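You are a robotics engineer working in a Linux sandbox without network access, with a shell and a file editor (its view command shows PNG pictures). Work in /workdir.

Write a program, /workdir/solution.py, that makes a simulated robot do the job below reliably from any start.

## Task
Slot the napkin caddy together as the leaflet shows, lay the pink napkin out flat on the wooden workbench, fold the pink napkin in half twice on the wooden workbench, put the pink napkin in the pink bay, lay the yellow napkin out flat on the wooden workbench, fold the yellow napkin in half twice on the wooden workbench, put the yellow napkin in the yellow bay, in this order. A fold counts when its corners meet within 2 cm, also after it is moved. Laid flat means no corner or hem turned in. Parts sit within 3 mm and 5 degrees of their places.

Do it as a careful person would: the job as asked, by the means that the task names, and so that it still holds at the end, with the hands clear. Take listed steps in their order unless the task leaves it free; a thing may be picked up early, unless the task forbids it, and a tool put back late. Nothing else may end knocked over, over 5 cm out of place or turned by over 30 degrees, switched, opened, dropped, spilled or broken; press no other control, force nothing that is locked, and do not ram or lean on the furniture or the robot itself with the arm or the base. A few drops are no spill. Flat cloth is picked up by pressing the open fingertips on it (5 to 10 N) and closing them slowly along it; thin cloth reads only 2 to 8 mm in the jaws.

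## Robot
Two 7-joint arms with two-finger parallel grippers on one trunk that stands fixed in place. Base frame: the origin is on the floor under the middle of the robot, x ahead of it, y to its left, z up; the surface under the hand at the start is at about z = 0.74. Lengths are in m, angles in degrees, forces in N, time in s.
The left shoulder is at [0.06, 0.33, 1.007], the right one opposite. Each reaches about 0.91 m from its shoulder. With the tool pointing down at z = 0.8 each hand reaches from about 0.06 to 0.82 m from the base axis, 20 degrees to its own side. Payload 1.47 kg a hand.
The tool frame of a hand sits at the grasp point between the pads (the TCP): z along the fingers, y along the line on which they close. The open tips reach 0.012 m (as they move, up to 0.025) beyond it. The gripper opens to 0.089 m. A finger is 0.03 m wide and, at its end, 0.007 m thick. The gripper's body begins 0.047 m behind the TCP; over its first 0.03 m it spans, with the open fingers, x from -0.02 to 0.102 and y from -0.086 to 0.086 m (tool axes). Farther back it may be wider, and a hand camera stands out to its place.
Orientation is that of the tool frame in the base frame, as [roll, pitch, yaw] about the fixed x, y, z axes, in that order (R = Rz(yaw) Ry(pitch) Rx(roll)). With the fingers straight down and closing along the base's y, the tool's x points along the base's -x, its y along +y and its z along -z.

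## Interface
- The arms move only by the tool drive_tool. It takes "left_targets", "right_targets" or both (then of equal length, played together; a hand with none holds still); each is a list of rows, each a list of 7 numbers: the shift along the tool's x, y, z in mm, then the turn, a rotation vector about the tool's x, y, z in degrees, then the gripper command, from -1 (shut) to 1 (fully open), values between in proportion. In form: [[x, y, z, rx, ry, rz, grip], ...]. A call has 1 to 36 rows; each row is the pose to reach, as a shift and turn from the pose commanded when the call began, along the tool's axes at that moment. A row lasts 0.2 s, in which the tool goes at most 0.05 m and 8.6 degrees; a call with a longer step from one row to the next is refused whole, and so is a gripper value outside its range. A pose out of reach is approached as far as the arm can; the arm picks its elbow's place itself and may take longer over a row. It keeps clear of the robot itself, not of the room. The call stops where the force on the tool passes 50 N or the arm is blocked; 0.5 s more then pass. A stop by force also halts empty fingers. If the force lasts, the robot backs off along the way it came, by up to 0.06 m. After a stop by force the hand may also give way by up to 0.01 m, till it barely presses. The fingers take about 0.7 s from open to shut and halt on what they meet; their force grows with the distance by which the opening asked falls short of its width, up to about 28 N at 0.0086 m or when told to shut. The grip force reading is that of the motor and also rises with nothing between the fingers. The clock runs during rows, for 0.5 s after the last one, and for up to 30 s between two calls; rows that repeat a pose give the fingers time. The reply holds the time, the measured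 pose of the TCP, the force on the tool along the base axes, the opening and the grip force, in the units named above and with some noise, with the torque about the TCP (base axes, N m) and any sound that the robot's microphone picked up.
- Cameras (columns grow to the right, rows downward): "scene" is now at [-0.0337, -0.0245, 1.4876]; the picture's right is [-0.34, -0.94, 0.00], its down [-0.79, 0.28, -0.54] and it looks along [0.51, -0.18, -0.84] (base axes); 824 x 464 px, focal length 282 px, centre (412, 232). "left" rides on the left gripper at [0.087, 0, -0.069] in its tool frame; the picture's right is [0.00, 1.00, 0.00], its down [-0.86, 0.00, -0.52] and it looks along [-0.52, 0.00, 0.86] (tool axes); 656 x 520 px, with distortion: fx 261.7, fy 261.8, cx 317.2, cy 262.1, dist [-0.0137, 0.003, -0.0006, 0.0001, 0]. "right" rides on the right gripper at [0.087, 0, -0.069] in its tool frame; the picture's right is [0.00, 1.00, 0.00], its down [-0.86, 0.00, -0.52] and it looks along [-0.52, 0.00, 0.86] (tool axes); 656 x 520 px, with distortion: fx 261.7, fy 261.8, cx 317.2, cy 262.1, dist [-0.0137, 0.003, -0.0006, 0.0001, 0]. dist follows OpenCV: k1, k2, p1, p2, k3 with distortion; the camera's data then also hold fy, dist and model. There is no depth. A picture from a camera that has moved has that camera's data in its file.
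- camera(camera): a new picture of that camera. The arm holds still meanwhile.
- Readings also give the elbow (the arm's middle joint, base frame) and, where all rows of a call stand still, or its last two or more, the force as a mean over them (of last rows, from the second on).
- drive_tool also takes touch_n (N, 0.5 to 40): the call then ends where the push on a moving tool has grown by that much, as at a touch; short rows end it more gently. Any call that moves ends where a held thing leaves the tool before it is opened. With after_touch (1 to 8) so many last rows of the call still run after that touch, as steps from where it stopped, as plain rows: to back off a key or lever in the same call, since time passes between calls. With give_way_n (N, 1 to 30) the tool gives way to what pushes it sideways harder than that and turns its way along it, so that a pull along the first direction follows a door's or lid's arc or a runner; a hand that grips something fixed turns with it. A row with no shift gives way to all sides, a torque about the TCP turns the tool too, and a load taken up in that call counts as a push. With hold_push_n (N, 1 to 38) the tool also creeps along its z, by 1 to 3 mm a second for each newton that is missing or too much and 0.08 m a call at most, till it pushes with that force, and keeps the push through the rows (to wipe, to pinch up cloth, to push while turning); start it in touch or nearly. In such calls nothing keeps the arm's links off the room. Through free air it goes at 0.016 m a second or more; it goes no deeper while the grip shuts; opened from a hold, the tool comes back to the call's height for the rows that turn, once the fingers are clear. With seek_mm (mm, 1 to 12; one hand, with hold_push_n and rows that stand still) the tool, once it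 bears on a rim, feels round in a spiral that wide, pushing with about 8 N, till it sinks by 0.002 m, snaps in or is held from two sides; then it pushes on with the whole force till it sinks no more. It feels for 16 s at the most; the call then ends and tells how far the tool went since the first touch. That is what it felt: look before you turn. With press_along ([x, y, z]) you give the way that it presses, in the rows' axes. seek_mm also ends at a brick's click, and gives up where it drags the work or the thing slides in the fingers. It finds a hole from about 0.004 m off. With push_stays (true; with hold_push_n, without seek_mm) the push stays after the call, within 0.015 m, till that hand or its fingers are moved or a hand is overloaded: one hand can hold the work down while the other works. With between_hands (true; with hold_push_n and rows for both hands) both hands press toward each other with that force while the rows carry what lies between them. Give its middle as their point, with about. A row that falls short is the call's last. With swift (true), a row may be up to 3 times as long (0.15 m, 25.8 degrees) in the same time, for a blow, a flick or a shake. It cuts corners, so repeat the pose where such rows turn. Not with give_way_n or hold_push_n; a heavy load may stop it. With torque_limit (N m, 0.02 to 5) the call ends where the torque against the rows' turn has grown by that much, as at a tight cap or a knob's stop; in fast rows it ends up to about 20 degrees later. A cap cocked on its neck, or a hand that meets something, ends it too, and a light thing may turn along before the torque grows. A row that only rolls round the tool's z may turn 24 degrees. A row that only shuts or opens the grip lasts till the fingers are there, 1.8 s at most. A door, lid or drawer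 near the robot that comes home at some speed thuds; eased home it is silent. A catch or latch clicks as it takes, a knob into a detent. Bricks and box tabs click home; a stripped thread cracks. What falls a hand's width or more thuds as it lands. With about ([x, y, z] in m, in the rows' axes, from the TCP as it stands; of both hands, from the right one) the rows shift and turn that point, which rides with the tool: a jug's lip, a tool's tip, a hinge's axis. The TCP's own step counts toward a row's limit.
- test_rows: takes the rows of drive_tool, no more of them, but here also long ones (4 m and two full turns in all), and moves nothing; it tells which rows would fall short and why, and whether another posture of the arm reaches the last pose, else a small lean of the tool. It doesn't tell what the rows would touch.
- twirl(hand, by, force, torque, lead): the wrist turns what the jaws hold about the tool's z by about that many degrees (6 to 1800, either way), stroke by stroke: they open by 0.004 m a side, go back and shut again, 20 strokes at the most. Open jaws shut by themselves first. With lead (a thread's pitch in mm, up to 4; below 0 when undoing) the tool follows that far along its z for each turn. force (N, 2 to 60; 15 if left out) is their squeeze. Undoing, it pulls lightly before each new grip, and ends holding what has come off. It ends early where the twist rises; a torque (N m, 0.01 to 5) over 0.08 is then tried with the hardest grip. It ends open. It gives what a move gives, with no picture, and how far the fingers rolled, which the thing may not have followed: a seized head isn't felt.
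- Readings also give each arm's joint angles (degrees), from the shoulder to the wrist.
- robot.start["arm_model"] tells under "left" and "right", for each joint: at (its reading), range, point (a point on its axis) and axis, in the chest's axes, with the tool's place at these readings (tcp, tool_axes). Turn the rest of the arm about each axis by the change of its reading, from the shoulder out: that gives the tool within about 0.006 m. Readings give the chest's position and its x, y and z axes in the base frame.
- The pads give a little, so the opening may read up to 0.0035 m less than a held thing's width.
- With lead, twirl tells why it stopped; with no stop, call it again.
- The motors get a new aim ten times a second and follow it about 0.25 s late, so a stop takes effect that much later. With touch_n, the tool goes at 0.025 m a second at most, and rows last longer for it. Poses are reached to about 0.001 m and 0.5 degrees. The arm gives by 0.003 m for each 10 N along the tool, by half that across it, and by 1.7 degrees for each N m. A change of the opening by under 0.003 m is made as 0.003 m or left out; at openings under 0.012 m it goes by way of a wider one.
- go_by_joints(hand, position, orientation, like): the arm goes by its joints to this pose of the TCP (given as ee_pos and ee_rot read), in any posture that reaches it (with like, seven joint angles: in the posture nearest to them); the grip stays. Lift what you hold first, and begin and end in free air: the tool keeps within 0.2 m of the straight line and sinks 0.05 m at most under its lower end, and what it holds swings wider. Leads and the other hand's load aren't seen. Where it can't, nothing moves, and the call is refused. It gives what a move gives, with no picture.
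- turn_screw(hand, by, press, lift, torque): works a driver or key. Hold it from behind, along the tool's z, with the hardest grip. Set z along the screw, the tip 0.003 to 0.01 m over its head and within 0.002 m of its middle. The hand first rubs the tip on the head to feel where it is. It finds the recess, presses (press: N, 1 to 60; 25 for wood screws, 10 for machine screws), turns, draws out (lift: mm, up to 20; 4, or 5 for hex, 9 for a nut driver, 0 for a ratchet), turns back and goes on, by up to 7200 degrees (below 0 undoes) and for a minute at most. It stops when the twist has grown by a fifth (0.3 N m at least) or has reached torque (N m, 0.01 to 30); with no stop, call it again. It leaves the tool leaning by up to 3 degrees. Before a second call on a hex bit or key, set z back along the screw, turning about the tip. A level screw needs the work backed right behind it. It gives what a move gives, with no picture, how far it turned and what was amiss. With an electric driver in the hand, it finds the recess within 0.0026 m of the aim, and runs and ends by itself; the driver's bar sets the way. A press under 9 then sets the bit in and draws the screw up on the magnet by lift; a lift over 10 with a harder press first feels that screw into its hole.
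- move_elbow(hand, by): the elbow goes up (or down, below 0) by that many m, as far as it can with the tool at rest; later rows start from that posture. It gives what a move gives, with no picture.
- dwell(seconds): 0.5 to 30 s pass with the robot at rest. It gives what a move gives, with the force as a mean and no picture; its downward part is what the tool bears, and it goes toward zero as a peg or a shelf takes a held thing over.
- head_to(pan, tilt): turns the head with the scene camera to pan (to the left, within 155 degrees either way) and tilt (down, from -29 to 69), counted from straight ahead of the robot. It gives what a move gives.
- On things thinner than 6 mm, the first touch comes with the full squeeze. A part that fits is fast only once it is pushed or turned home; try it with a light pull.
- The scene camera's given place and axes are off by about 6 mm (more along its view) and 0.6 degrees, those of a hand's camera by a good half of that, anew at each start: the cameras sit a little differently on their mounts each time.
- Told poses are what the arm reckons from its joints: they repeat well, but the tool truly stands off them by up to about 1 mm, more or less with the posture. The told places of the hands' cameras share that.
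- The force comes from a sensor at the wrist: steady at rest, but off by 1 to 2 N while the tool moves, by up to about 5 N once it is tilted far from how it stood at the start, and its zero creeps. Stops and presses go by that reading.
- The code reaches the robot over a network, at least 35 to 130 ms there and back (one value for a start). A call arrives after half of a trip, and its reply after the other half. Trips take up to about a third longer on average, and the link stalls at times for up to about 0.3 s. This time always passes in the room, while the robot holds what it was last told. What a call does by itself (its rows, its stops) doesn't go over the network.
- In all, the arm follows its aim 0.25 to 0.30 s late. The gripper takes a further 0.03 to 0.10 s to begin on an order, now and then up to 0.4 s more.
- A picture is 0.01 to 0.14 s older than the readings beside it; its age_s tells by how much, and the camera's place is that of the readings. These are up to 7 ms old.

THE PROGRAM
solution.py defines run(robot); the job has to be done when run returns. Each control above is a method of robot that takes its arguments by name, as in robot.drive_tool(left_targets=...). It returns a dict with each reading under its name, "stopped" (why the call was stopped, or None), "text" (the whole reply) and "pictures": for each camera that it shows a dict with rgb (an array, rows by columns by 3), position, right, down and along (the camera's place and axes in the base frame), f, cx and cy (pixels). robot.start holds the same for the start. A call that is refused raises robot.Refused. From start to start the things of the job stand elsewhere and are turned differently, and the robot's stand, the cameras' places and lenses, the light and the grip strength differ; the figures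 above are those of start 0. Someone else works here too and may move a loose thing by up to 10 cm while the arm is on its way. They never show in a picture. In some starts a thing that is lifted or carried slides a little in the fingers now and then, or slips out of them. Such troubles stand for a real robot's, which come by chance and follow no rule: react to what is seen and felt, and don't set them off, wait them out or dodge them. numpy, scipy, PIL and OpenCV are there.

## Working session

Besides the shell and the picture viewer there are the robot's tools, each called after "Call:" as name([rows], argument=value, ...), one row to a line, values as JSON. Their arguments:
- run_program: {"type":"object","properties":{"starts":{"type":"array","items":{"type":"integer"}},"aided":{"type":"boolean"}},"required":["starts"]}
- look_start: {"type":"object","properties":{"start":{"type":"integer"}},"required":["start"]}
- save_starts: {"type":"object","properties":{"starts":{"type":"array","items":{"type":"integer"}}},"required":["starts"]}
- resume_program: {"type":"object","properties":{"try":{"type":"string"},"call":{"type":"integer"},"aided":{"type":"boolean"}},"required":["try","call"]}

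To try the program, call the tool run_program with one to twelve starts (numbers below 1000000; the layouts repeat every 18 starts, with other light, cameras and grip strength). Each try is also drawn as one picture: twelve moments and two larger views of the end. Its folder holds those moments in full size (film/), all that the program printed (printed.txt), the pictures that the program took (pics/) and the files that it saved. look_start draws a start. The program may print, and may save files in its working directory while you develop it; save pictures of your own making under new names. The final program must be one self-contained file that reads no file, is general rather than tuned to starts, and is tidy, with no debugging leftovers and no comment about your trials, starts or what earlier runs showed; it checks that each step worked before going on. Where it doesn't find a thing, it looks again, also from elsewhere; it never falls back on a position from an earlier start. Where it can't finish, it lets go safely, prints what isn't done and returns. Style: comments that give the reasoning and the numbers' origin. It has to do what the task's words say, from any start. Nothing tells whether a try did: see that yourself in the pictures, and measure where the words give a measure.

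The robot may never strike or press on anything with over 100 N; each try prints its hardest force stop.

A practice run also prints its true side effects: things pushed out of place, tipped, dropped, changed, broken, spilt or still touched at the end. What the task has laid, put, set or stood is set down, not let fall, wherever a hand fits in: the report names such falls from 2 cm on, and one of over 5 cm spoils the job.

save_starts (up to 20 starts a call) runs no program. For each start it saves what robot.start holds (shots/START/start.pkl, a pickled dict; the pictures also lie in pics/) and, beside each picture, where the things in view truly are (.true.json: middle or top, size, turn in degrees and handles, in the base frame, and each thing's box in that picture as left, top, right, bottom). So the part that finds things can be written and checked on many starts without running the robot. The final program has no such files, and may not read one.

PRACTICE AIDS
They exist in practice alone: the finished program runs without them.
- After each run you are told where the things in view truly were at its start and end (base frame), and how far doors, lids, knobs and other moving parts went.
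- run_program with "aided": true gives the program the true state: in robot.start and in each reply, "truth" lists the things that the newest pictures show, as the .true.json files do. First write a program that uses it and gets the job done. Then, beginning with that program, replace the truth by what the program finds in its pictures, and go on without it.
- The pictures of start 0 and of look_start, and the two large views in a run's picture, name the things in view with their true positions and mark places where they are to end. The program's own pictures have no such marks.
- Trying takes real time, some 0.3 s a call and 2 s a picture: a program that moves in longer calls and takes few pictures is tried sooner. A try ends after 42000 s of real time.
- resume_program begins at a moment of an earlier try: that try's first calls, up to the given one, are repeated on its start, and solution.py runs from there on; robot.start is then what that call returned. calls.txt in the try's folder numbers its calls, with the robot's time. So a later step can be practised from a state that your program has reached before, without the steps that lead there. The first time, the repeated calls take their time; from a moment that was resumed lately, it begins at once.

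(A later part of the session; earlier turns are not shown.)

Call:
run_program(starts=[90,91,93,95,98,99,101,102,104,106], aided=true)

```text
start 90: the program ran to its end; ended at 1529 s after 799 calls; force stops 0; side effects: none; picture: runs/051_start90/film.png
truly, at the start (base frame, m): caddy side middle [0.473, -0.596, 0.762], turned -88.0 degrees; caddy side middle [0.471, -0.546, 0.762], turned 92.0 degrees; caddy end board middle [0.615, -0.133, 0.776], turned -97.0 degrees; caddy end board middle [0.674, -0.14, 0.776], turned -97.0 degrees; caddy divider middle [0.734, -0.148, 0.796], turned -97.0 degrees; pink napkin middle [0.435, 0.223, 0.755], its own corners [[0.406, 0.239, 0.749], [0.371, 0.152, 0.75], [0.509, 0.192, 0.741], [0.485, 0.332, 0.719]], 32% lying open; wooden workbench top [0.648, -0.46, 0.74], turned -90.0 degrees; pink bay top [0.389, -0.39, 0.748], turned -90.0 degrees; yellow napkin middle [0.672, 0.172, 0.76], its own corners [[0.677, 0.279, 0.743], [0.652, 0.215, 0.741], [0.625, 0.058, 0.741], [0.714, 0.198, 0.767]], 20% lying open; yellow bay top [0.556, -0.39, 0.748], turned -90.0 degrees; napkin caddy middle [0.473, -0.39, 0.756], turned -90.0 degrees; board tray middle [0.674, -0.14, 0.751], turned -97.0 degrees; narrow tray middle [0.472, -0.571, 0.747], turned -88.0 degrees
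truly, at the end (base frame, m): caddy side middle [0.475, -0.477, 0.764], turned -90.0 degrees; caddy side middle [0.475, -0.303, 0.764], turned 90.0 degrees; caddy end board middle [0.642, -0.39, 0.778], turned -90.0 degrees; caddy end board middle [0.308, -0.39, 0.778], turned -90.0 degrees; caddy divider middle [0.474, -0.391, 0.798], turned -90.0 degrees; pink napkin middle [0.391, -0.429, 0.765], its own corners [[0.465, -0.462, 0.749], [0.45, -0.331, 0.753], [0.445, -0.334, 0.753], [0.426, -0.435, 0.748]], 34% lying open; wooden workbench top [0.648, -0.46, 0.74], turned -90.0 degrees; pink bay top [0.391, -0.39, 0.748], turned -90.0 degrees; yellow napkin middle [0.554, -0.388, 0.751], its own corners [[0.499, -0.454, 0.749], [0.499, -0.438, 0.752], [0.497, -0.45, 0.752], [0.497, -0.45, 0.749]], 27% lying open; yellow bay top [0.558, -0.39, 0.748], turned -90.0 degrees; narrow tray middle [0.472, -0.571, 0.747], turned -88.0 degrees; napkin caddy middle [0.474, -0.39, 0.756], turned -90.0 degrees

start 91: the program ran to its end; ended at 1648 s after 897 calls; force stops 0; side effects: none; picture: runs/051_start91/film.png
truly, at the start (base frame, m): caddy side middle [0.487, -0.492, 0.762], turned -94.0 degrees; caddy side middle [0.49, -0.442, 0.762], turned 86.0 degrees; caddy end board middle [0.581, -0.057, 0.776], turned -91.0 degrees; caddy end board middle [0.641, -0.058, 0.776], turned -91.0 degrees; caddy divider middle [0.701, -0.06, 0.796], turned -91.0 degrees; pink napkin middle [0.404, 0.218, 0.755], its own corners [[0.386, 0.216, 0.741], [0.377, 0.146, 0.746], [0.484, 0.205, 0.741], [0.42, 0.342, 0.741]], 36% lying open; wooden workbench top [0.648, -0.36, 0.74], turned -90.0 degrees; pink bay top [0.389, -0.29, 0.748], turned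 -90.0 degrees; yellow napkin middle [0.616, 0.237, 0.751], its own corners [[0.705, 0.324, 0.758], [0.649, 0.292, 0.741], [0.525, 0.172, 0.741], [0.525, 0.289, 0.741]], 35% lying open; yellow bay top [0.556, -0.29, 0.748], turned -90.0 degrees; napkin caddy middle [0.473, -0.29, 0.756], turned -90.0 degrees; narrow tray middle [0.488, -0.467, 0.747], turned -94.0 degrees; board tray middle [0.641, -0.058, 0.751], turned -91.0 degrees
truly, at the end (base frame, m): caddy side middle [0.474, -0.378, 0.764], turned -90.0 degrees; caddy side middle [0.474, -0.205, 0.764], turned 90.0 degrees; caddy end board middle [0.307, -0.291, 0.778], turned -90.0 degrees; caddy end board middle [0.642, -0.292, 0.778], turned -90.0 degrees; caddy divider middle [0.474, -0.291, 0.798], turned -90.0 degrees; pink napkin middle [0.395, -0.294, 0.751], its own corners [[0.455, -0.358, 0.749], [0.46, -0.351, 0.749], [0.446, -0.357, 0.755], [0.45, -0.358, 0.753]], 27% lying open; wooden workbench top [0.648, -0.36, 0.74], turned -90.0 degrees; pink bay top [0.391, -0.291, 0.748], turned -90.0 degrees; yellow napkin middle [0.556, -0.292, 0.751], its own corners [[0.493, -0.353, 0.753], [0.5, -0.341, 0.765], [0.496, -0.355, 0.749], [0.498, -0.354, 0.75]], 27% lying open; yellow bay top [0.558, -0.291, 0.748], turned -90.0 degrees; narrow tray middle [0.488, -0.467, 0.747], turned -94.0 degrees; napkin caddy middle [0.474, -0.291, 0.756], turned -90.0 degrees

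start 93: the program ran to its end; ended at 1729 s after 973 calls; force stops 0; side effects: none; picture: runs/051_start93/film.png
truly, at the start (base frame, m): caddy side middle [0.553, -0.348, 0.762], turned -88.0 degrees; caddy side middle [0.551, -0.298, 0.762], turned 92.0 degrees; caddy end board middle [0.615, 0.111, 0.776], turned -90.0 degrees; caddy end board middle [0.675, 0.111, 0.776], turned -90.0 degrees; caddy divider middle [0.735, 0.111, 0.796], turned -90.0 degrees; pink napkin middle [0.47, 0.436, 0.76], its own corners [[0.451, 0.489, 0.741], [0.429, 0.393, 0.74], [0.532, 0.409, 0.741], [0.48, 0.537, 0.741]], 24% lying open; wooden workbench top [0.698, -0.21, 0.74], turned -90.0 degrees; pink bay top [0.439, -0.14, 0.748], turned -90.0 degrees; yellow napkin middle [0.668, 0.355, 0.759], its own corners [[0.716, 0.447, 0.756], [0.672, 0.395, 0.741], [0.582, 0.295, 0.741], [0.718, 0.369, 0.773]], 21% lying open; yellow bay top [0.606, -0.14, 0.748], turned -90.0 degrees; board tray middle [0.675, 0.111, 0.751], turned -90.0 degrees; napkin caddy middle [0.523, -0.14, 0.756], turned -90.0 degrees
truly, at the end (base frame, m): caddy side middle [0.524, -0.227, 0.764], turned -90.0 degrees; caddy side middle [0.524, -0.053, 0.764], turned 90.0 degrees; caddy end board middle [0.357, -0.141, 0.778], turned -90.0 degrees; caddy end board middle [0.691, -0.141, 0.778], turned -90.0 degrees; caddy divider middle [0.524, -0.141, 0.798], turned -90.0 degrees; pink napkin middle [0.444, -0.139, 0.752], its own corners [[0.508, -0.197, 0.749], [0.497, -0.205, 0.749], [0.501, -0.202, 0.751], [0.495, -0.201, 0.761]], 26% lying open; wooden workbench top [0.698, -0.21, 0.74], turned -90.0 degrees; pink bay top [0.44, -0.14, 0.748], turned -90.0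 degrees; yellow napkin middle [0.607, -0.139, 0.753], its own corners [[0.548, -0.195, 0.753], [0.546, -0.2, 0.752], [0.546, -0.201, 0.751], [0.566, -0.173, 0.768]], 25% lying open; narrow tray middle [0.552, -0.323, 0.747], turned -88.0 degrees

start 95: the program ran to its end; ended at 1197 s after 658 calls; force stops 0; side effects: none; picture: runs/051_start95/film.png
truly, at the start (base frame, m): caddy side middle [0.486, -0.5, 0.762], turned -88.0 degrees; caddy side middle [0.485, -0.45, 0.762], turned 92.0 degrees; caddy end board middle [0.557, -0.025, 0.776], turned -93.0 degrees; caddy end board middle [0.617, -0.027, 0.776], turned -93.0 degrees; caddy divider middle [0.677, -0.03, 0.796], turned -93.0 degrees; pink napkin middle [0.395, 0.307, 0.758], its own corners [[0.366, 0.32, 0.741], [0.319, 0.258, 0.742], [0.416, 0.245, 0.741], [0.452, 0.415, 0.741]], 30% lying open; wooden workbench top [0.648, -0.36, 0.74], turned -90.0 degrees; pink bay top [0.389, -0.29, 0.748], turned -90.0 degrees; yellow napkin middle [0.672, 0.199, 0.758], its own corners [[0.726, 0.293, 0.757], [0.684, 0.239, 0.74], [0.576, 0.145, 0.741], [0.718, 0.195, 0.762]], 23% lying open; yellow bay top [0.556, -0.29, 0.748], turned -90.0 degrees; napkin caddy middle [0.473, -0.29, 0.756], turned -90.0 degrees; narrow tray middle [0.486, -0.475, 0.747], turned -88.0 degrees; board tray middle [0.617, -0.027, 0.751], turned -93.0 degrees
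truly, at the end (base frame, m): caddy side middle [0.474, -0.377, 0.764], turned -90.0 degrees; caddy side middle [0.474, -0.203, 0.764], turned 90.0 degrees; caddy end board middle [0.307, -0.291, 0.778], turned -90.0 degrees; caddy end board middle [0.641, -0.29, 0.778], turned -90.0 degrees; caddy divider middle [0.474, -0.29, 0.798], turned -90.0 degrees; pink napkin middle [0.393, -0.289, 0.752], its own corners [[0.451, -0.352, 0.754], [0.455, -0.347, 0.751], [0.458, -0.346, 0.749], [0.449, -0.347, 0.765]], 26% lying open; wooden workbench top [0.648, -0.36, 0.74], turned -90.0 degrees; pink bay top [0.39, -0.29, 0.748], turned -90.0 degrees; yellow napkin middle [0.55, -0.285, 0.751], its own corners [[0.49, -0.347, 0.753], [0.505, -0.348, 0.749], [0.496, -0.354, 0.751], [0.495, -0.348, 0.752]], 26% lying open; yellow bay top [0.557, -0.29, 0.748], turned -90.0 degrees; narrow tray middle [0.486, -0.475, 0.747], turned -88.0 degrees; napkin caddy middle [0.474, -0.29, 0.756], turned -90.0 degrees

start 98: the program ran to its end; ended at 1096 s after 615 calls; force stops 0; side effects: none; picture: runs/051_start98/film.png
truly, at the start (base frame, m): caddy side middle [0.443, -0.466, 0.762], turned -78.0 degrees; caddy side middle [0.433, -0.417, 0.762], turned 102.0 degrees; caddy end board middle [0.518, 0.023, 0.776], turned -87.0 degrees; caddy end board middle [0.578, 0.026, 0.776], turned -87.0 degrees; caddy divider middle [0.638, 0.029, 0.796], turned -87.0 degrees; pink napkin middle [0.339, 0.346, 0.754], its own corners [[0.312, 0.355, 0.741], [0.309, 0.287, 0.741], [0.407, 0.301, 0.741], [0.34, 0.477, 0.731]], 35% lying open; wooden workbench top [0.598, -0.31, 0.74], turned -90.0 degrees; pink bay top [0.315, -0.21, 0.748], turned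 -95.0 degrees; yellow napkin middle [0.577, 0.254, 0.753], its own corners [[0.659, 0.335, 0.749], [0.598, 0.313, 0.741], [0.474, 0.14, 0.742], [0.606, 0.238, 0.751]], 26% lying open; yellow bay top [0.481, -0.224, 0.748], turned -95.0 degrees; napkin caddy middle [0.398, -0.217, 0.756], turned -95.0 degrees; board tray middle [0.578, 0.026, 0.751], turned -87.0 degrees; narrow tray middle [0.438, -0.442, 0.747], turned -78.0 degrees
truly, at the end (base frame, m): caddy side middle [0.392, -0.304, 0.764], turned -95.0 degrees; caddy side middle [0.406, -0.13, 0.764], turned 85.0 degrees; caddy end board middle [0.233, -0.204, 0.778], turned -95.0 degrees; caddy end board middle [0.566, -0.23, 0.778], turned -95.0 degrees; caddy divider middle [0.399, -0.217, 0.798], turned -95.0 degrees; pink napkin middle [0.316, -0.211, 0.751], its own corners [[0.373, -0.279, 0.75], [0.365, -0.279, 0.754], [0.356, -0.279, 0.753], [0.371, -0.275, 0.749]], 27% lying open; pink bay top [0.316, -0.21, 0.748], turned -95.0 degrees; yellow napkin middle [0.477, -0.222, 0.751], its own corners [[0.412, -0.275, 0.756], [0.418, -0.277, 0.748], [0.414, -0.284, 0.749], [0.413, -0.277, 0.756]], 27% lying open; yellow bay top [0.482, -0.224, 0.748], turned -95.0 degrees; narrow tray middle [0.438, -0.442, 0.747], turned -78.0 degrees; napkin caddy middle [0.399, -0.217, 0.756], turned -95.0 degrees

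start 99: the program ran to its end; ended at 773 s after 455 calls; force stops 0; side effects: none; picture: runs/051_start99/film.png
truly, at the start (base frame, m): caddy side middle [0.468, -0.451, 0.762], turned -93.0 degrees; caddy side middle [0.471, -0.401, 0.762], turned 87.0 degrees; caddy end board middle [0.564, -0.002, 0.776], turned -86.0 degrees; caddy end board middle [0.623, 0.002, 0.776], turned -86.0 degrees; caddy divider middle [0.683, 0.005, 0.796], turned -86.0 degrees; pink napkin middle [0.346, 0.275, 0.758], its own corners [[0.335, 0.306, 0.741], [0.301, 0.245, 0.743], [0.395, 0.231, 0.741], [0.406, 0.343, 0.741]], 25% lying open; wooden workbench top [0.598, -0.31, 0.74], turned -90.0 degrees; pink bay top [0.471, -0.232, 0.748], turned -88.0 degrees; yellow napkin middle [0.566, 0.237, 0.751], its own corners [[0.641, 0.334, 0.742], [0.584, 0.298, 0.741], [0.451, 0.143, 0.741], [0.645, 0.198, 0.742]], 34% lying open; yellow bay top [0.637, -0.224, 0.748], turned -88.0 degrees; napkin caddy middle [0.554, -0.228, 0.756], turned -88.0 degrees; board tray middle [0.623, 0.002, 0.751], turned -86.0 degrees; narrow tray middle [0.469, -0.426, 0.747], turned -93.0 degrees
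truly, at the end (base frame, m): caddy side middle [0.559, -0.315, 0.764], turned -87.0 degrees; caddy side middle [0.551, -0.141, 0.764], turned 93.0 degrees; caddy end board middle [0.388, -0.237, 0.778], turned -87.0 degrees; caddy end board middle [0.722, -0.221, 0.778], turned -87.0 degrees; caddy divider middle [0.555, -0.229, 0.798], turned -87.0 degrees; pink napkin middle [0.374, 0.136, 0.751], its own corners [[0.376, 0.238, 0.754], [0.358, 0.132, 0.741], [0.351, -0.026, 0.741], [0.327, 0.172, 0.749]], 42% lying open; pink bay top [0.471, -0.232, 0.748], turned -87.0 degrees; yellow napkin middle [0.574, 0.235, 0.751], its own corners [[0.641, 0.335, 0.742], [0.584, 0.298, 0.741], [0.505, 0.124, 0.741], [0.654, 0.203, 0.742]], 31% lying open; narrow tray middle [0.469, -0.426, 0.747], turned -93.0 degrees
Not done: the pink napkin could not be laid flat

start 101: the program ran to its end; ended at 1483 s after 821 calls; force stops 0; side effects: none; picture: runs/051_start101/film.png
truly, at the start (base frame, m): caddy side middle [0.468, -0.49, 0.762], turned -90.0 degrees; caddy side middle [0.468, -0.44, 0.762], turned 90.0 degrees; caddy end board middle [0.571, -0.029, 0.776], turned -89.0 degrees; caddy end board middle [0.631, -0.028, 0.776], turned -89.0 degrees; caddy divider middle [0.691, -0.028, 0.796], turned -89.0 degrees; pink napkin middle [0.283, 0.268, 0.763], its own corners [[0.307, 0.266, 0.751], [0.271, 0.194, 0.745], [0.341, 0.222, 0.741], [0.336, 0.329, 0.741]], 21% lying open; wooden workbench top [0.598, -0.36, 0.74], turned -90.0 degrees; pink bay top [0.482, -0.282, 0.748], turned 93.0 degrees; yellow napkin middle [0.485, 0.229, 0.752], its own corners [[0.556, 0.327, 0.752], [0.521, 0.268, 0.741], [0.389, 0.121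, 0.741], [0.485, 0.282, 0.756]], 30% lying open; yellow bay top [0.316, -0.29, 0.748], turned 93.0 degrees; napkin caddy middle [0.399, -0.286, 0.756], turned 93.0 degrees; narrow tray middle [0.468, -0.465, 0.747], turned -90.0 degrees; board tray middle [0.631, -0.028, 0.751], turned -89.0 degrees; leaflet middle [0.875, -0.117, 0.873], turned -90.0 degrees
truly, at the end (base frame, m): caddy side middle [0.404, -0.373, 0.764], turned -87.0 degrees; caddy side middle [0.394, -0.199, 0.764], turned 93.0 degrees; caddy end board middle [0.565, -0.277, 0.778], turned -87.0 degrees; caddy end board middle [0.232, -0.296, 0.778], turned -87.0 degrees; caddy divider middle [0.399, -0.286, 0.798], turned -87.0 degrees; pink napkin middle [0.48, -0.282, 0.751], its own corners [[0.429, -0.351, 0.75], [0.428, -0.351, 0.749], [0.424, -0.337, 0.766], [0.423, -0.345, 0.756]], 27% lying open; pink bay top [0.482, -0.282, 0.748], turned 93.0 degrees; yellow napkin middle [0.317, -0.29, 0.751], its own corners [[0.378, -0.349, 0.755], [0.381, -0.345, 0.757], [0.387, -0.342, 0.749], [0.371, -0.349, 0.757]], 27% lying open; yellow bay top [0.315, -0.29, 0.748], turned 93.0 degrees; narrow tray middle [0.468, -0.465, 0.747], turned -90.0 degrees; napkin caddy middle [0.399, -0.286, 0.756], turned 93.0 degrees

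start 102: the program ran to its end; ended at 1020 s after 529 calls; force stops 0; side effects: none; picture: runs/051_start102/film.png
truly, at the start (base frame, m): caddy side middle [0.412, -0.651, 0.762], turned -91.0 degrees; caddy side middle [0.414, -0.601, 0.762], turned 89.0 degrees; caddy end board middle [0.543, -0.17, 0.776], turned -90.0 degrees; caddy end board middle [0.603, -0.17, 0.776], turned -90.0 degrees; caddy divider middle [0.663, -0.17, 0.796], turned -90.0 degrees; pink napkin middle [0.377, 0.083, 0.758], its own corners [[0.348, 0.072, 0.741], [0.3, 0.033, 0.742], [0.385, 0.015, 0.741], [0.453, 0.19, 0.742]], 31% lying open; wooden workbench top [0.598, -0.51, 0.74], turned -90.0 degrees; pink bay top [0.366, -0.399, 0.748], turned -102.0 degrees; yellow napkin middle [0.571, 0.121, 0.756], its own corners [[0.608, 0.228, 0.753], [0.58, 0.17, 0.741], [0.482, 0.016, 0.741], [0.56, 0.151, 0.777]], 22% lying open; yellow bay top [0.53, -0.433, 0.748], turned -102.0 degrees; napkin caddy middle [0.448, -0.416, 0.756], turned -102.0 degrees; narrow tray middle [0.413, -0.626, 0.747], turned -91.0 degrees; board tray middle [0.603, -0.17, 0.751], turned -90.0 degrees; leaflet middle [0.813, -0.243, 0.873], turned -89.0 degrees
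truly, at the end (base frame, m): caddy side middle [0.431, -0.502, 0.764], turned -102.0 degrees; caddy side middle [0.466, -0.331, 0.764], turned 78.0 degrees; caddy end board middle [0.285, -0.382, 0.778], turned -102.0 degrees; caddy end board middle [0.612, -0.45, 0.778], turned -102.0 degrees; caddy divider middle [0.448, -0.416, 0.798], turned -102.0 degrees; pink napkin middle [0.389, -0.024, 0.745], its own corners [[0.462, 0.056, 0.748], [0.241, -0.01, 0.752], [0.463, 0.056, 0.741], [0.451, -0.156, 0.741]], 45% lying open; wooden workbench top [0.598, -0.51, 0.74], turned -90.0 degrees; pink bay top [0.367, -0.399, 0.748], turned -102.0 degrees; yellow napkin middle [0.571, 0.121, 0.756], its own corners [[0.608, 0.228, 0.753], [0.58, 0.17, 0.741], [0.482, 0.016, 0.741], [0.56, 0.151, 0.777]], 22% lying open; yellow bay top [0.53, -0.433, 0.748], turned -102.0 degrees; narrow tray middle [0.413, -0.627, 0.747], turned -91.0 degrees; napkin caddy middle [0.448, -0.416, 0.756], turned -102.0 degrees
Not done: the pink napkin could not be laid flat

start 104: the program ran to its end; ended at 1171 s after 598 calls; force stops 0; side effects: none; picture: runs/051_start104/film.png
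truly, at the start (base frame, m): caddy side middle [0.517, -0.445, 0.762], turned -89.0 degrees; caddy side middle [0.517, -0.395, 0.762], turned 91.0 degrees; caddy end board middle [0.648, 0.022, 0.776], turned -103.0 degrees; caddy end board middle [0.706, 0.008, 0.776], turned -103.0 degrees; caddy divider middle [0.765, -0.005, 0.796], turned -103.0 degrees; pink napkin middle [0.451, 0.324, 0.758], its own corners [[0.44, 0.317, 0.744], [0.382, 0.256, 0.751], [0.488, 0.257, 0.741], [0.531, 0.432, 0.741]], 36% lying open; wooden workbench top [0.698, -0.31, 0.74], turned -90.0 degrees; pink bay top [0.439, -0.24, 0.748], turned -90.0 degrees; yellow napkin middle [0.725, 0.288, 0.755], its own corners [[0.774, 0.382, 0.755], [0.74, 0.326, 0.741], [0.639, 0.191, 0.741], [0.768, 0.342, 0.785]], 25% lying open; yellow bay top [0.606, -0.24, 0.748], turned -90.0 degrees; napkin caddy middle [0.523, -0.24, 0.756], turned -90.0 degrees; narrow tray middle [0.517, -0.42, 0.747], turned -89.0 degrees; board tray middle [0.706, 0.008, 0.751], turned -103.0 degrees
truly, at the end (base frame, m): caddy side middle [0.524, -0.328, 0.764], turned -90.0 degrees; caddy side middle [0.524, -0.153, 0.764], turned 90.0 degrees; caddy end board middle [0.357, -0.241, 0.778], turned -90.0 degrees; caddy end board middle [0.691, -0.242, 0.778], turned -90.0 degrees; caddy divider middle [0.524, -0.241, 0.798], turned -90.0 degrees; pink napkin middle [0.432, 0.146, 0.742], its own corners [[0.544, 0.28, 0.75], [0.297, 0.261, 0.741], [0.319, 0.012, 0.741], [0.554, 0.029, 0.753]], 96% lying open; wooden workbench top [0.698, -0.31, 0.74], turned -90.0 degrees; pink bay top [0.44, -0.24, 0.748], turned -90.0 degrees; yellow napkin middle [0.725, 0.288, 0.755], its own corners [[0.774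, 0.382, 0.755], [0.74, 0.326, 0.741], [0.639, 0.191, 0.741], [0.768, 0.342, 0.785]], 25% lying open; yellow bay top [0.607, -0.24, 0.748], turned -90.0 degrees; narrow tray middle [0.517, -0.421, 0.747], turned -89.0 degrees
Not done: the pink napkin could not be laid flat

start 106: the program ran to its end; ended at 982 s after 556 calls; force stops 0; side effects: none; picture: runs/051_start106/film.png
truly, at the start (base frame, m): caddy side middle [0.464, -0.469, 0.762], turned -84.0 degrees; caddy side middle [0.459, -0.419, 0.762], turned 96.0 degrees; caddy end board middle [0.541, -0.022, 0.776], turned -80.0 degrees; caddy end board middle [0.6, -0.012, 0.776], turned -80.0 degrees; caddy divider middle [0.659, -0.001, 0.796], turned -80.0 degrees; pink napkin middle [0.344, 0.329, 0.76], its own corners [[0.316, 0.347, 0.741], [0.279, 0.285, 0.742], [0.377, 0.278, 0.74], [0.373, 0.424, 0.741]], 28% lying open; wooden workbench top [0.598, -0.31, 0.74], turned -90.0 degrees; pink bay top [0.339, -0.24, 0.748], turned -90.0 degrees; yellow napkin middle [0.544, 0.315, 0.753], its own corners [[0.552, 0.43, 0.769], [0.538, 0.368, 0.741], [0.48, 0.197, 0.755], [0.605, 0.344, 0.741]], 30% lying open; yellow bay top [0.506, -0.24, 0.748], turned -90.0 degrees; napkin caddy middle [0.423, -0.24, 0.756], turned -90.0 degrees; narrow tray middle [0.462, -0.444, 0.747], turned -84.0 degrees; board tray middle [0.6, -0.012, 0.751], turned -80.0 degrees; leaflet middle [0.85, -0.114, 0.873], turned -94.0 degrees
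truly, at the end (base frame, m): caddy side middle [0.424, -0.327, 0.764], turned -90.0 degrees; caddy side middle [0.424, -0.153, 0.764], turned 90.0 degrees; caddy end board middle [0.257, -0.242, 0.778], turned -90.0 degrees; caddy end board middle [0.591, -0.24, 0.778], turned -90.0 degrees; caddy divider middle [0.424, -0.241, 0.798], turned -90.0 degrees; pink napkin middle [0.343, -0.241, 0.752], its own corners [[0.412, -0.298, 0.749], [0.394, -0.307, 0.751], [0.399, -0.302, 0.752], [0.395, -0.304, 0.753]], 28% lying open; wooden workbench top [0.598, -0.31, 0.74], turned -90.0 degrees; pink bay top [0.34, -0.24, 0.748], turned -90.0 degrees; yellow napkin middle [0.501, -0.244, 0.751], its own corners [[0.442, -0.309, 0.756], [0.443, -0.306, 0.753], [0.446, -0.307, 0.753], [0.442, -0.299, 0.756]], 26% lying open; yellow bay top [0.507, -0.24, 0.748], turned -90.0 degrees; narrow tray middle [0.462, -0.444, 0.747], turned -84.0 degrees; napkin caddy middle [0.423, -0.24, 0.756], turned -90.0 degrees
```

```bash
cd /workdir; python3 dev/sum.py runs/051_start{99,102,104,90} | cut -c1-3500
```

```text
== runs/051_start99 CAL0.3 SPACE 0.201 0.501 0.132 0.461  | v37 c207 0.34 DRAG  | v38 c214 0.31  | v40 c220 0.25 0.0 ONE p20  | v41 c234 0.69 1.5 STRA+53 p20,20 w223,20,20  | v42 c253 0.99 2.2 FLIP+89 p20,79 w255,20,0  | v43 c272 0.39 0.7 ONE p20  | v44 c286 0.61 0.0 ONE p85  | v45 c300 0.58 0.0 ONE p32  | v46 c314 0.58 0.0 ONE p20  | v47 c328 0.57 0.0 ONE p20  | v48 c342 0.64 0.0 ONE p23  | v49 c356 0.63 0.0 ONE p23  | v50 c370 0.6 0.0 ONE p16  | v51 c384 0.56 0.0 ONE p20  | v52 c399 0.5 0.0 ONE p16  | v53 c413 0.44 0.0 ONE p20  | v54 c427 0.47 0.0 ONE p95  | v55 c441 0.57 0.0 ONE p20 FAILED the pink napkin could not be laid flat
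== runs/051_start102 CAL0.4 SPACE 0.199 0.499 -0.058 0.259  | v37 c205 0.22  | v39 c211 0.31 1.2 ONE p23  | v40 c225 0.48 1.1 FLIP-0 p23,17 w255,23,17  | v41 c244 0.47 2.1 FLIP-48 p87,29 w215,87,29  | v42 c263 0.47  | v43 c266 0.22  | v44 c269 0.47 DRAG  | v45 c282 0.22  | v46 c285 0.47 2.0 STRA-89 p61,17 w197,43,17  | v47 c304 0.45 2.1 STRA+2 p49,17 w200,49,17  | v48 c323 0.45 2.1 STRA+3 p43,17 w202,43,17  | v49 c342 0.46 2.1 STRA+0 p43,20 w192,43,20  | v50 c361 0.45 1.6 STRA-2 p43,20 w191,43,20  | v51 c380 0.45 1.7 STRA-3 p49,23 w180,49,20  | v52 c399 0.44 1.7 STRA-2 p43,32 w187,43,32  | v53 c418 0.44 1.6 STRA+2 p49,23 w186,49,23  | v54 c437 0.44 1.7 STRA+2 p32,23 w196,32,23  | v55 c456 0.44 1.7 STRA-1 p43,23 w192,41,23  | v56 c475 0.44 1.7 STRA-0 p41,29 w193,41,29  | v57 c494 0.44 1.6 STRA+1 p41,23 w196,35,23  | v58 c513 0.45 1.7 STRA+3 p35,81 w215,35,81 FAILED the pink napkin could not be laid flat
== runs/051_start104 CAL0.9 SPACE 0.296 0.596 0.148 0.455  | v37 c199 0.25  | v39 c205 0.36 0.0 ONE p19  | v40 c219 0.45 0.3 STRA-18 p19,19 w179,19,19  | v41 c238 0.92 2.5 FLIP-10 p19,19 w219,19,19  | v42 c257 0.98 R(y-1 251x253 g15/0/12/7 b4 d12) R(y-1 251x253 g15/0/12/7 b4 d12) IRON IRON IRON IRON  | v43 c280 0.98 R(y-1 251x253 g3/1/4/4 b3 d5) **FLAT [248,247,247,249,356,344] l16,19  | v44 c295 0.51 R(y-0 130x259 g13/4/2/0 b8 d9) SPOILT the first fold of the pink napkin is uneven  | v45 c297 0.51 2.1 STRA-0 p19,91 w227,19,91  | v46 c316 0.5 2.0 STRA+1 p19,19 w228,19,19  | v47 c335 0.52 2.3 STRA-2 p19,19 w224,19,19  | v48 c354 0.51 2.4 STRA-3 p19,19 w219,19,19  | v49 c373 0.51 2.4 STRA-2 p19,19 w217,19,19  | v50 c392 0.51 2.4 STRA-2 p19,19 w217,19,19  | v51 c411 0.5 2.4 STRA-1 p24,19 w219,24,19  | v52 c430 0.5 2.4 STRA-2 p24,24 w218,24,24  | v53 c449 0.51 2.0 STRA-2 p24,24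 w221,24,24  | v54 c468 0.51 2.4 STRA+1 p19,19 w226,19,19  | v55 c487 0.53 2.4 FLIP+1 p19,16 w215,19,16  | v56 c506 0.52 R(y-0 128x256 g3/4/5/4 b5 d6) 2.3 FLIP+1 p19,91 w222,19,91  | v57 c525 0.49 R(y3 124x254 g4/1/2/7 b4 d5) 2.4 FLIP+3 p40,19 w217,40,19  | v58 c544 0.54 2.0 STRA-1 p29,19 w220,29,19  | v59 c563 0.55 2.4 STRA-2 p19,19 w216,19,19  | v60 c582 0.56 2.3 FLIP-50 p16,19 w206,16,19 FAILED the pink napkin could not be laid flat
== runs/051_start90 CAL0.6 SPACE 0.247 0.547 -0.030 0.311  | v37 c198 0.2  | v39 c204 0.32 0.0 ONE p20  | v40 c218 0.47 1.7 STRA+5 p20,20 w256,20,20  | v41 c237 0.41 1.6 ONE p20  | v42 c251 0.51 1.5 STRA-32 p16,75 w224,16,0  | v43 c270 0.42 2.4 STRA+73 p8,20 w217,8,20  | v44 c289 0.97 2.4 STRA+2 p20,20 w226,20,20  | v45 c308 0.96 2.2 FLIP+0 p16,20 w214,16,20  | v46 c327 0.97 R(y8 250x256 g4/19/0/7 b4 d15) R(y8 250x256 g4/19/0/7 b4 d15) IRON IRON IRON IRON  | v47 c351 0.97 R(y7 251x254 g0/6/1/0 b2 d5) **FLAT [244,247,254,252,360,345] l0,16 p0 p20 IRON  | v48 c381 0.45 R(y6 114x259 g2/1/3/1 b5 d2) SPOILT the first fold of the pink napkin is uneven  | v49 c383 0.45 2.1 FLIP+6 p23,23 w228,23,23  | v50 c402 0.47 R(y3 121x256 g6/7/1/8 b9 d12) 2.2 FLIP-0 p20,20 w228,20,20  | v51 c421 0.57 R(y0 148x256 g6/2/3/5 b4 d6) 2.5 FLIP+2 p16,20 w217,16,20  | v52 c440 0.98 R(y3 254x256 g0/13/2/7 b2 d12) R(y3 254x256 g0/13/2/7 b2 d12) IRON IRON IRON IRON  | v53 c465 0.97 R(y3 253x256 g1/8/3/4 b3 d6) IRON IRON IRON IRON  | v54 c488 0.3 R(y27 123x163 g6/23/17/4 b25 d28)  | v55 c490 0.3 0.0 ONE p0 p20  | v56 c510 0.56 0.9 STRA-7 p20,20 w249,20,20  | v57 c529 0.75 2.1 FLIP-25 p20,75 w227,20,81  | v58 c548 0.95 R(y2 252x250 g8/1/2/9 b7 d9) R(y2 252x250 g8/1/2/9 b7 d9) IRON IRON IRON IRON  | v59 c572 0.95 R(y2 252x251 g5/0/4/4 b5 d6) **FLAT [249,247,241,249,354,343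] l20,16  | v60 c587 0.51 R(y4 129x258 g0/0/2/0 b5 d5) **FOLD1 [249,9,244,23,243,251]  | v61 c594 0.52 R(y-0 130x255 g1/1/5/0 b4 d5) over20 f20  | v62 c606 0.27 R(y0 136x130 g4/6/4/3 b3 d4) **FOLD2 [2,8,30,36,6,38]  | v63 c614 0.27 R(y0 130x135 g6/4/3/5 b2 d5) over20 f29 o23,20 BAY **INBAY [131,5,102,47,129,106] SPACE 0.247 0.547 -0.031 0.312  | v70 c650 0.2 0.0 ONE p16 !!c657 : row 9 (row 9: the arm is stretched; short by 0.02 m and 0.0 degrees)  | v71 c665 0.43 1.8 STRA-19 p20,20 w221,20,20  | v72 c684 0.91 2.4 FLIP+4 p20,20 w219,20,20  | v73 c703 0.94 R(y0 246x254 g6/2/3/13 b3 d11) R(y0 246x254 g6/2/3/13 b3 d11) IRON IRON IRON IRON  | v74 c727 0.96 R(y0 250x255 g7/2/1/4 b3 d6) **FLAT [248,237,253,246,355,340] l16,16  | v75 c742 0.51 R(y-0 127x258 g3/2/0/1 b4 d2) **FOLD1 [250,8,254,2,256,248]  | v76 c750 0.51 R(y0 128x256 g4/2/1/0 b4 d3) over21 f23  | v77 c762 0.27 R(y0 128x128 g3/1/2/2 b2 d2) **FOLD2 [13,13,1,2,3,12]  | v78 c771 0.27 R(y0 129x127 g1/1/4/5 b1 d4) over16 f32 o29,32 BAY **INBAY [16,12,3,4,5,12]
```

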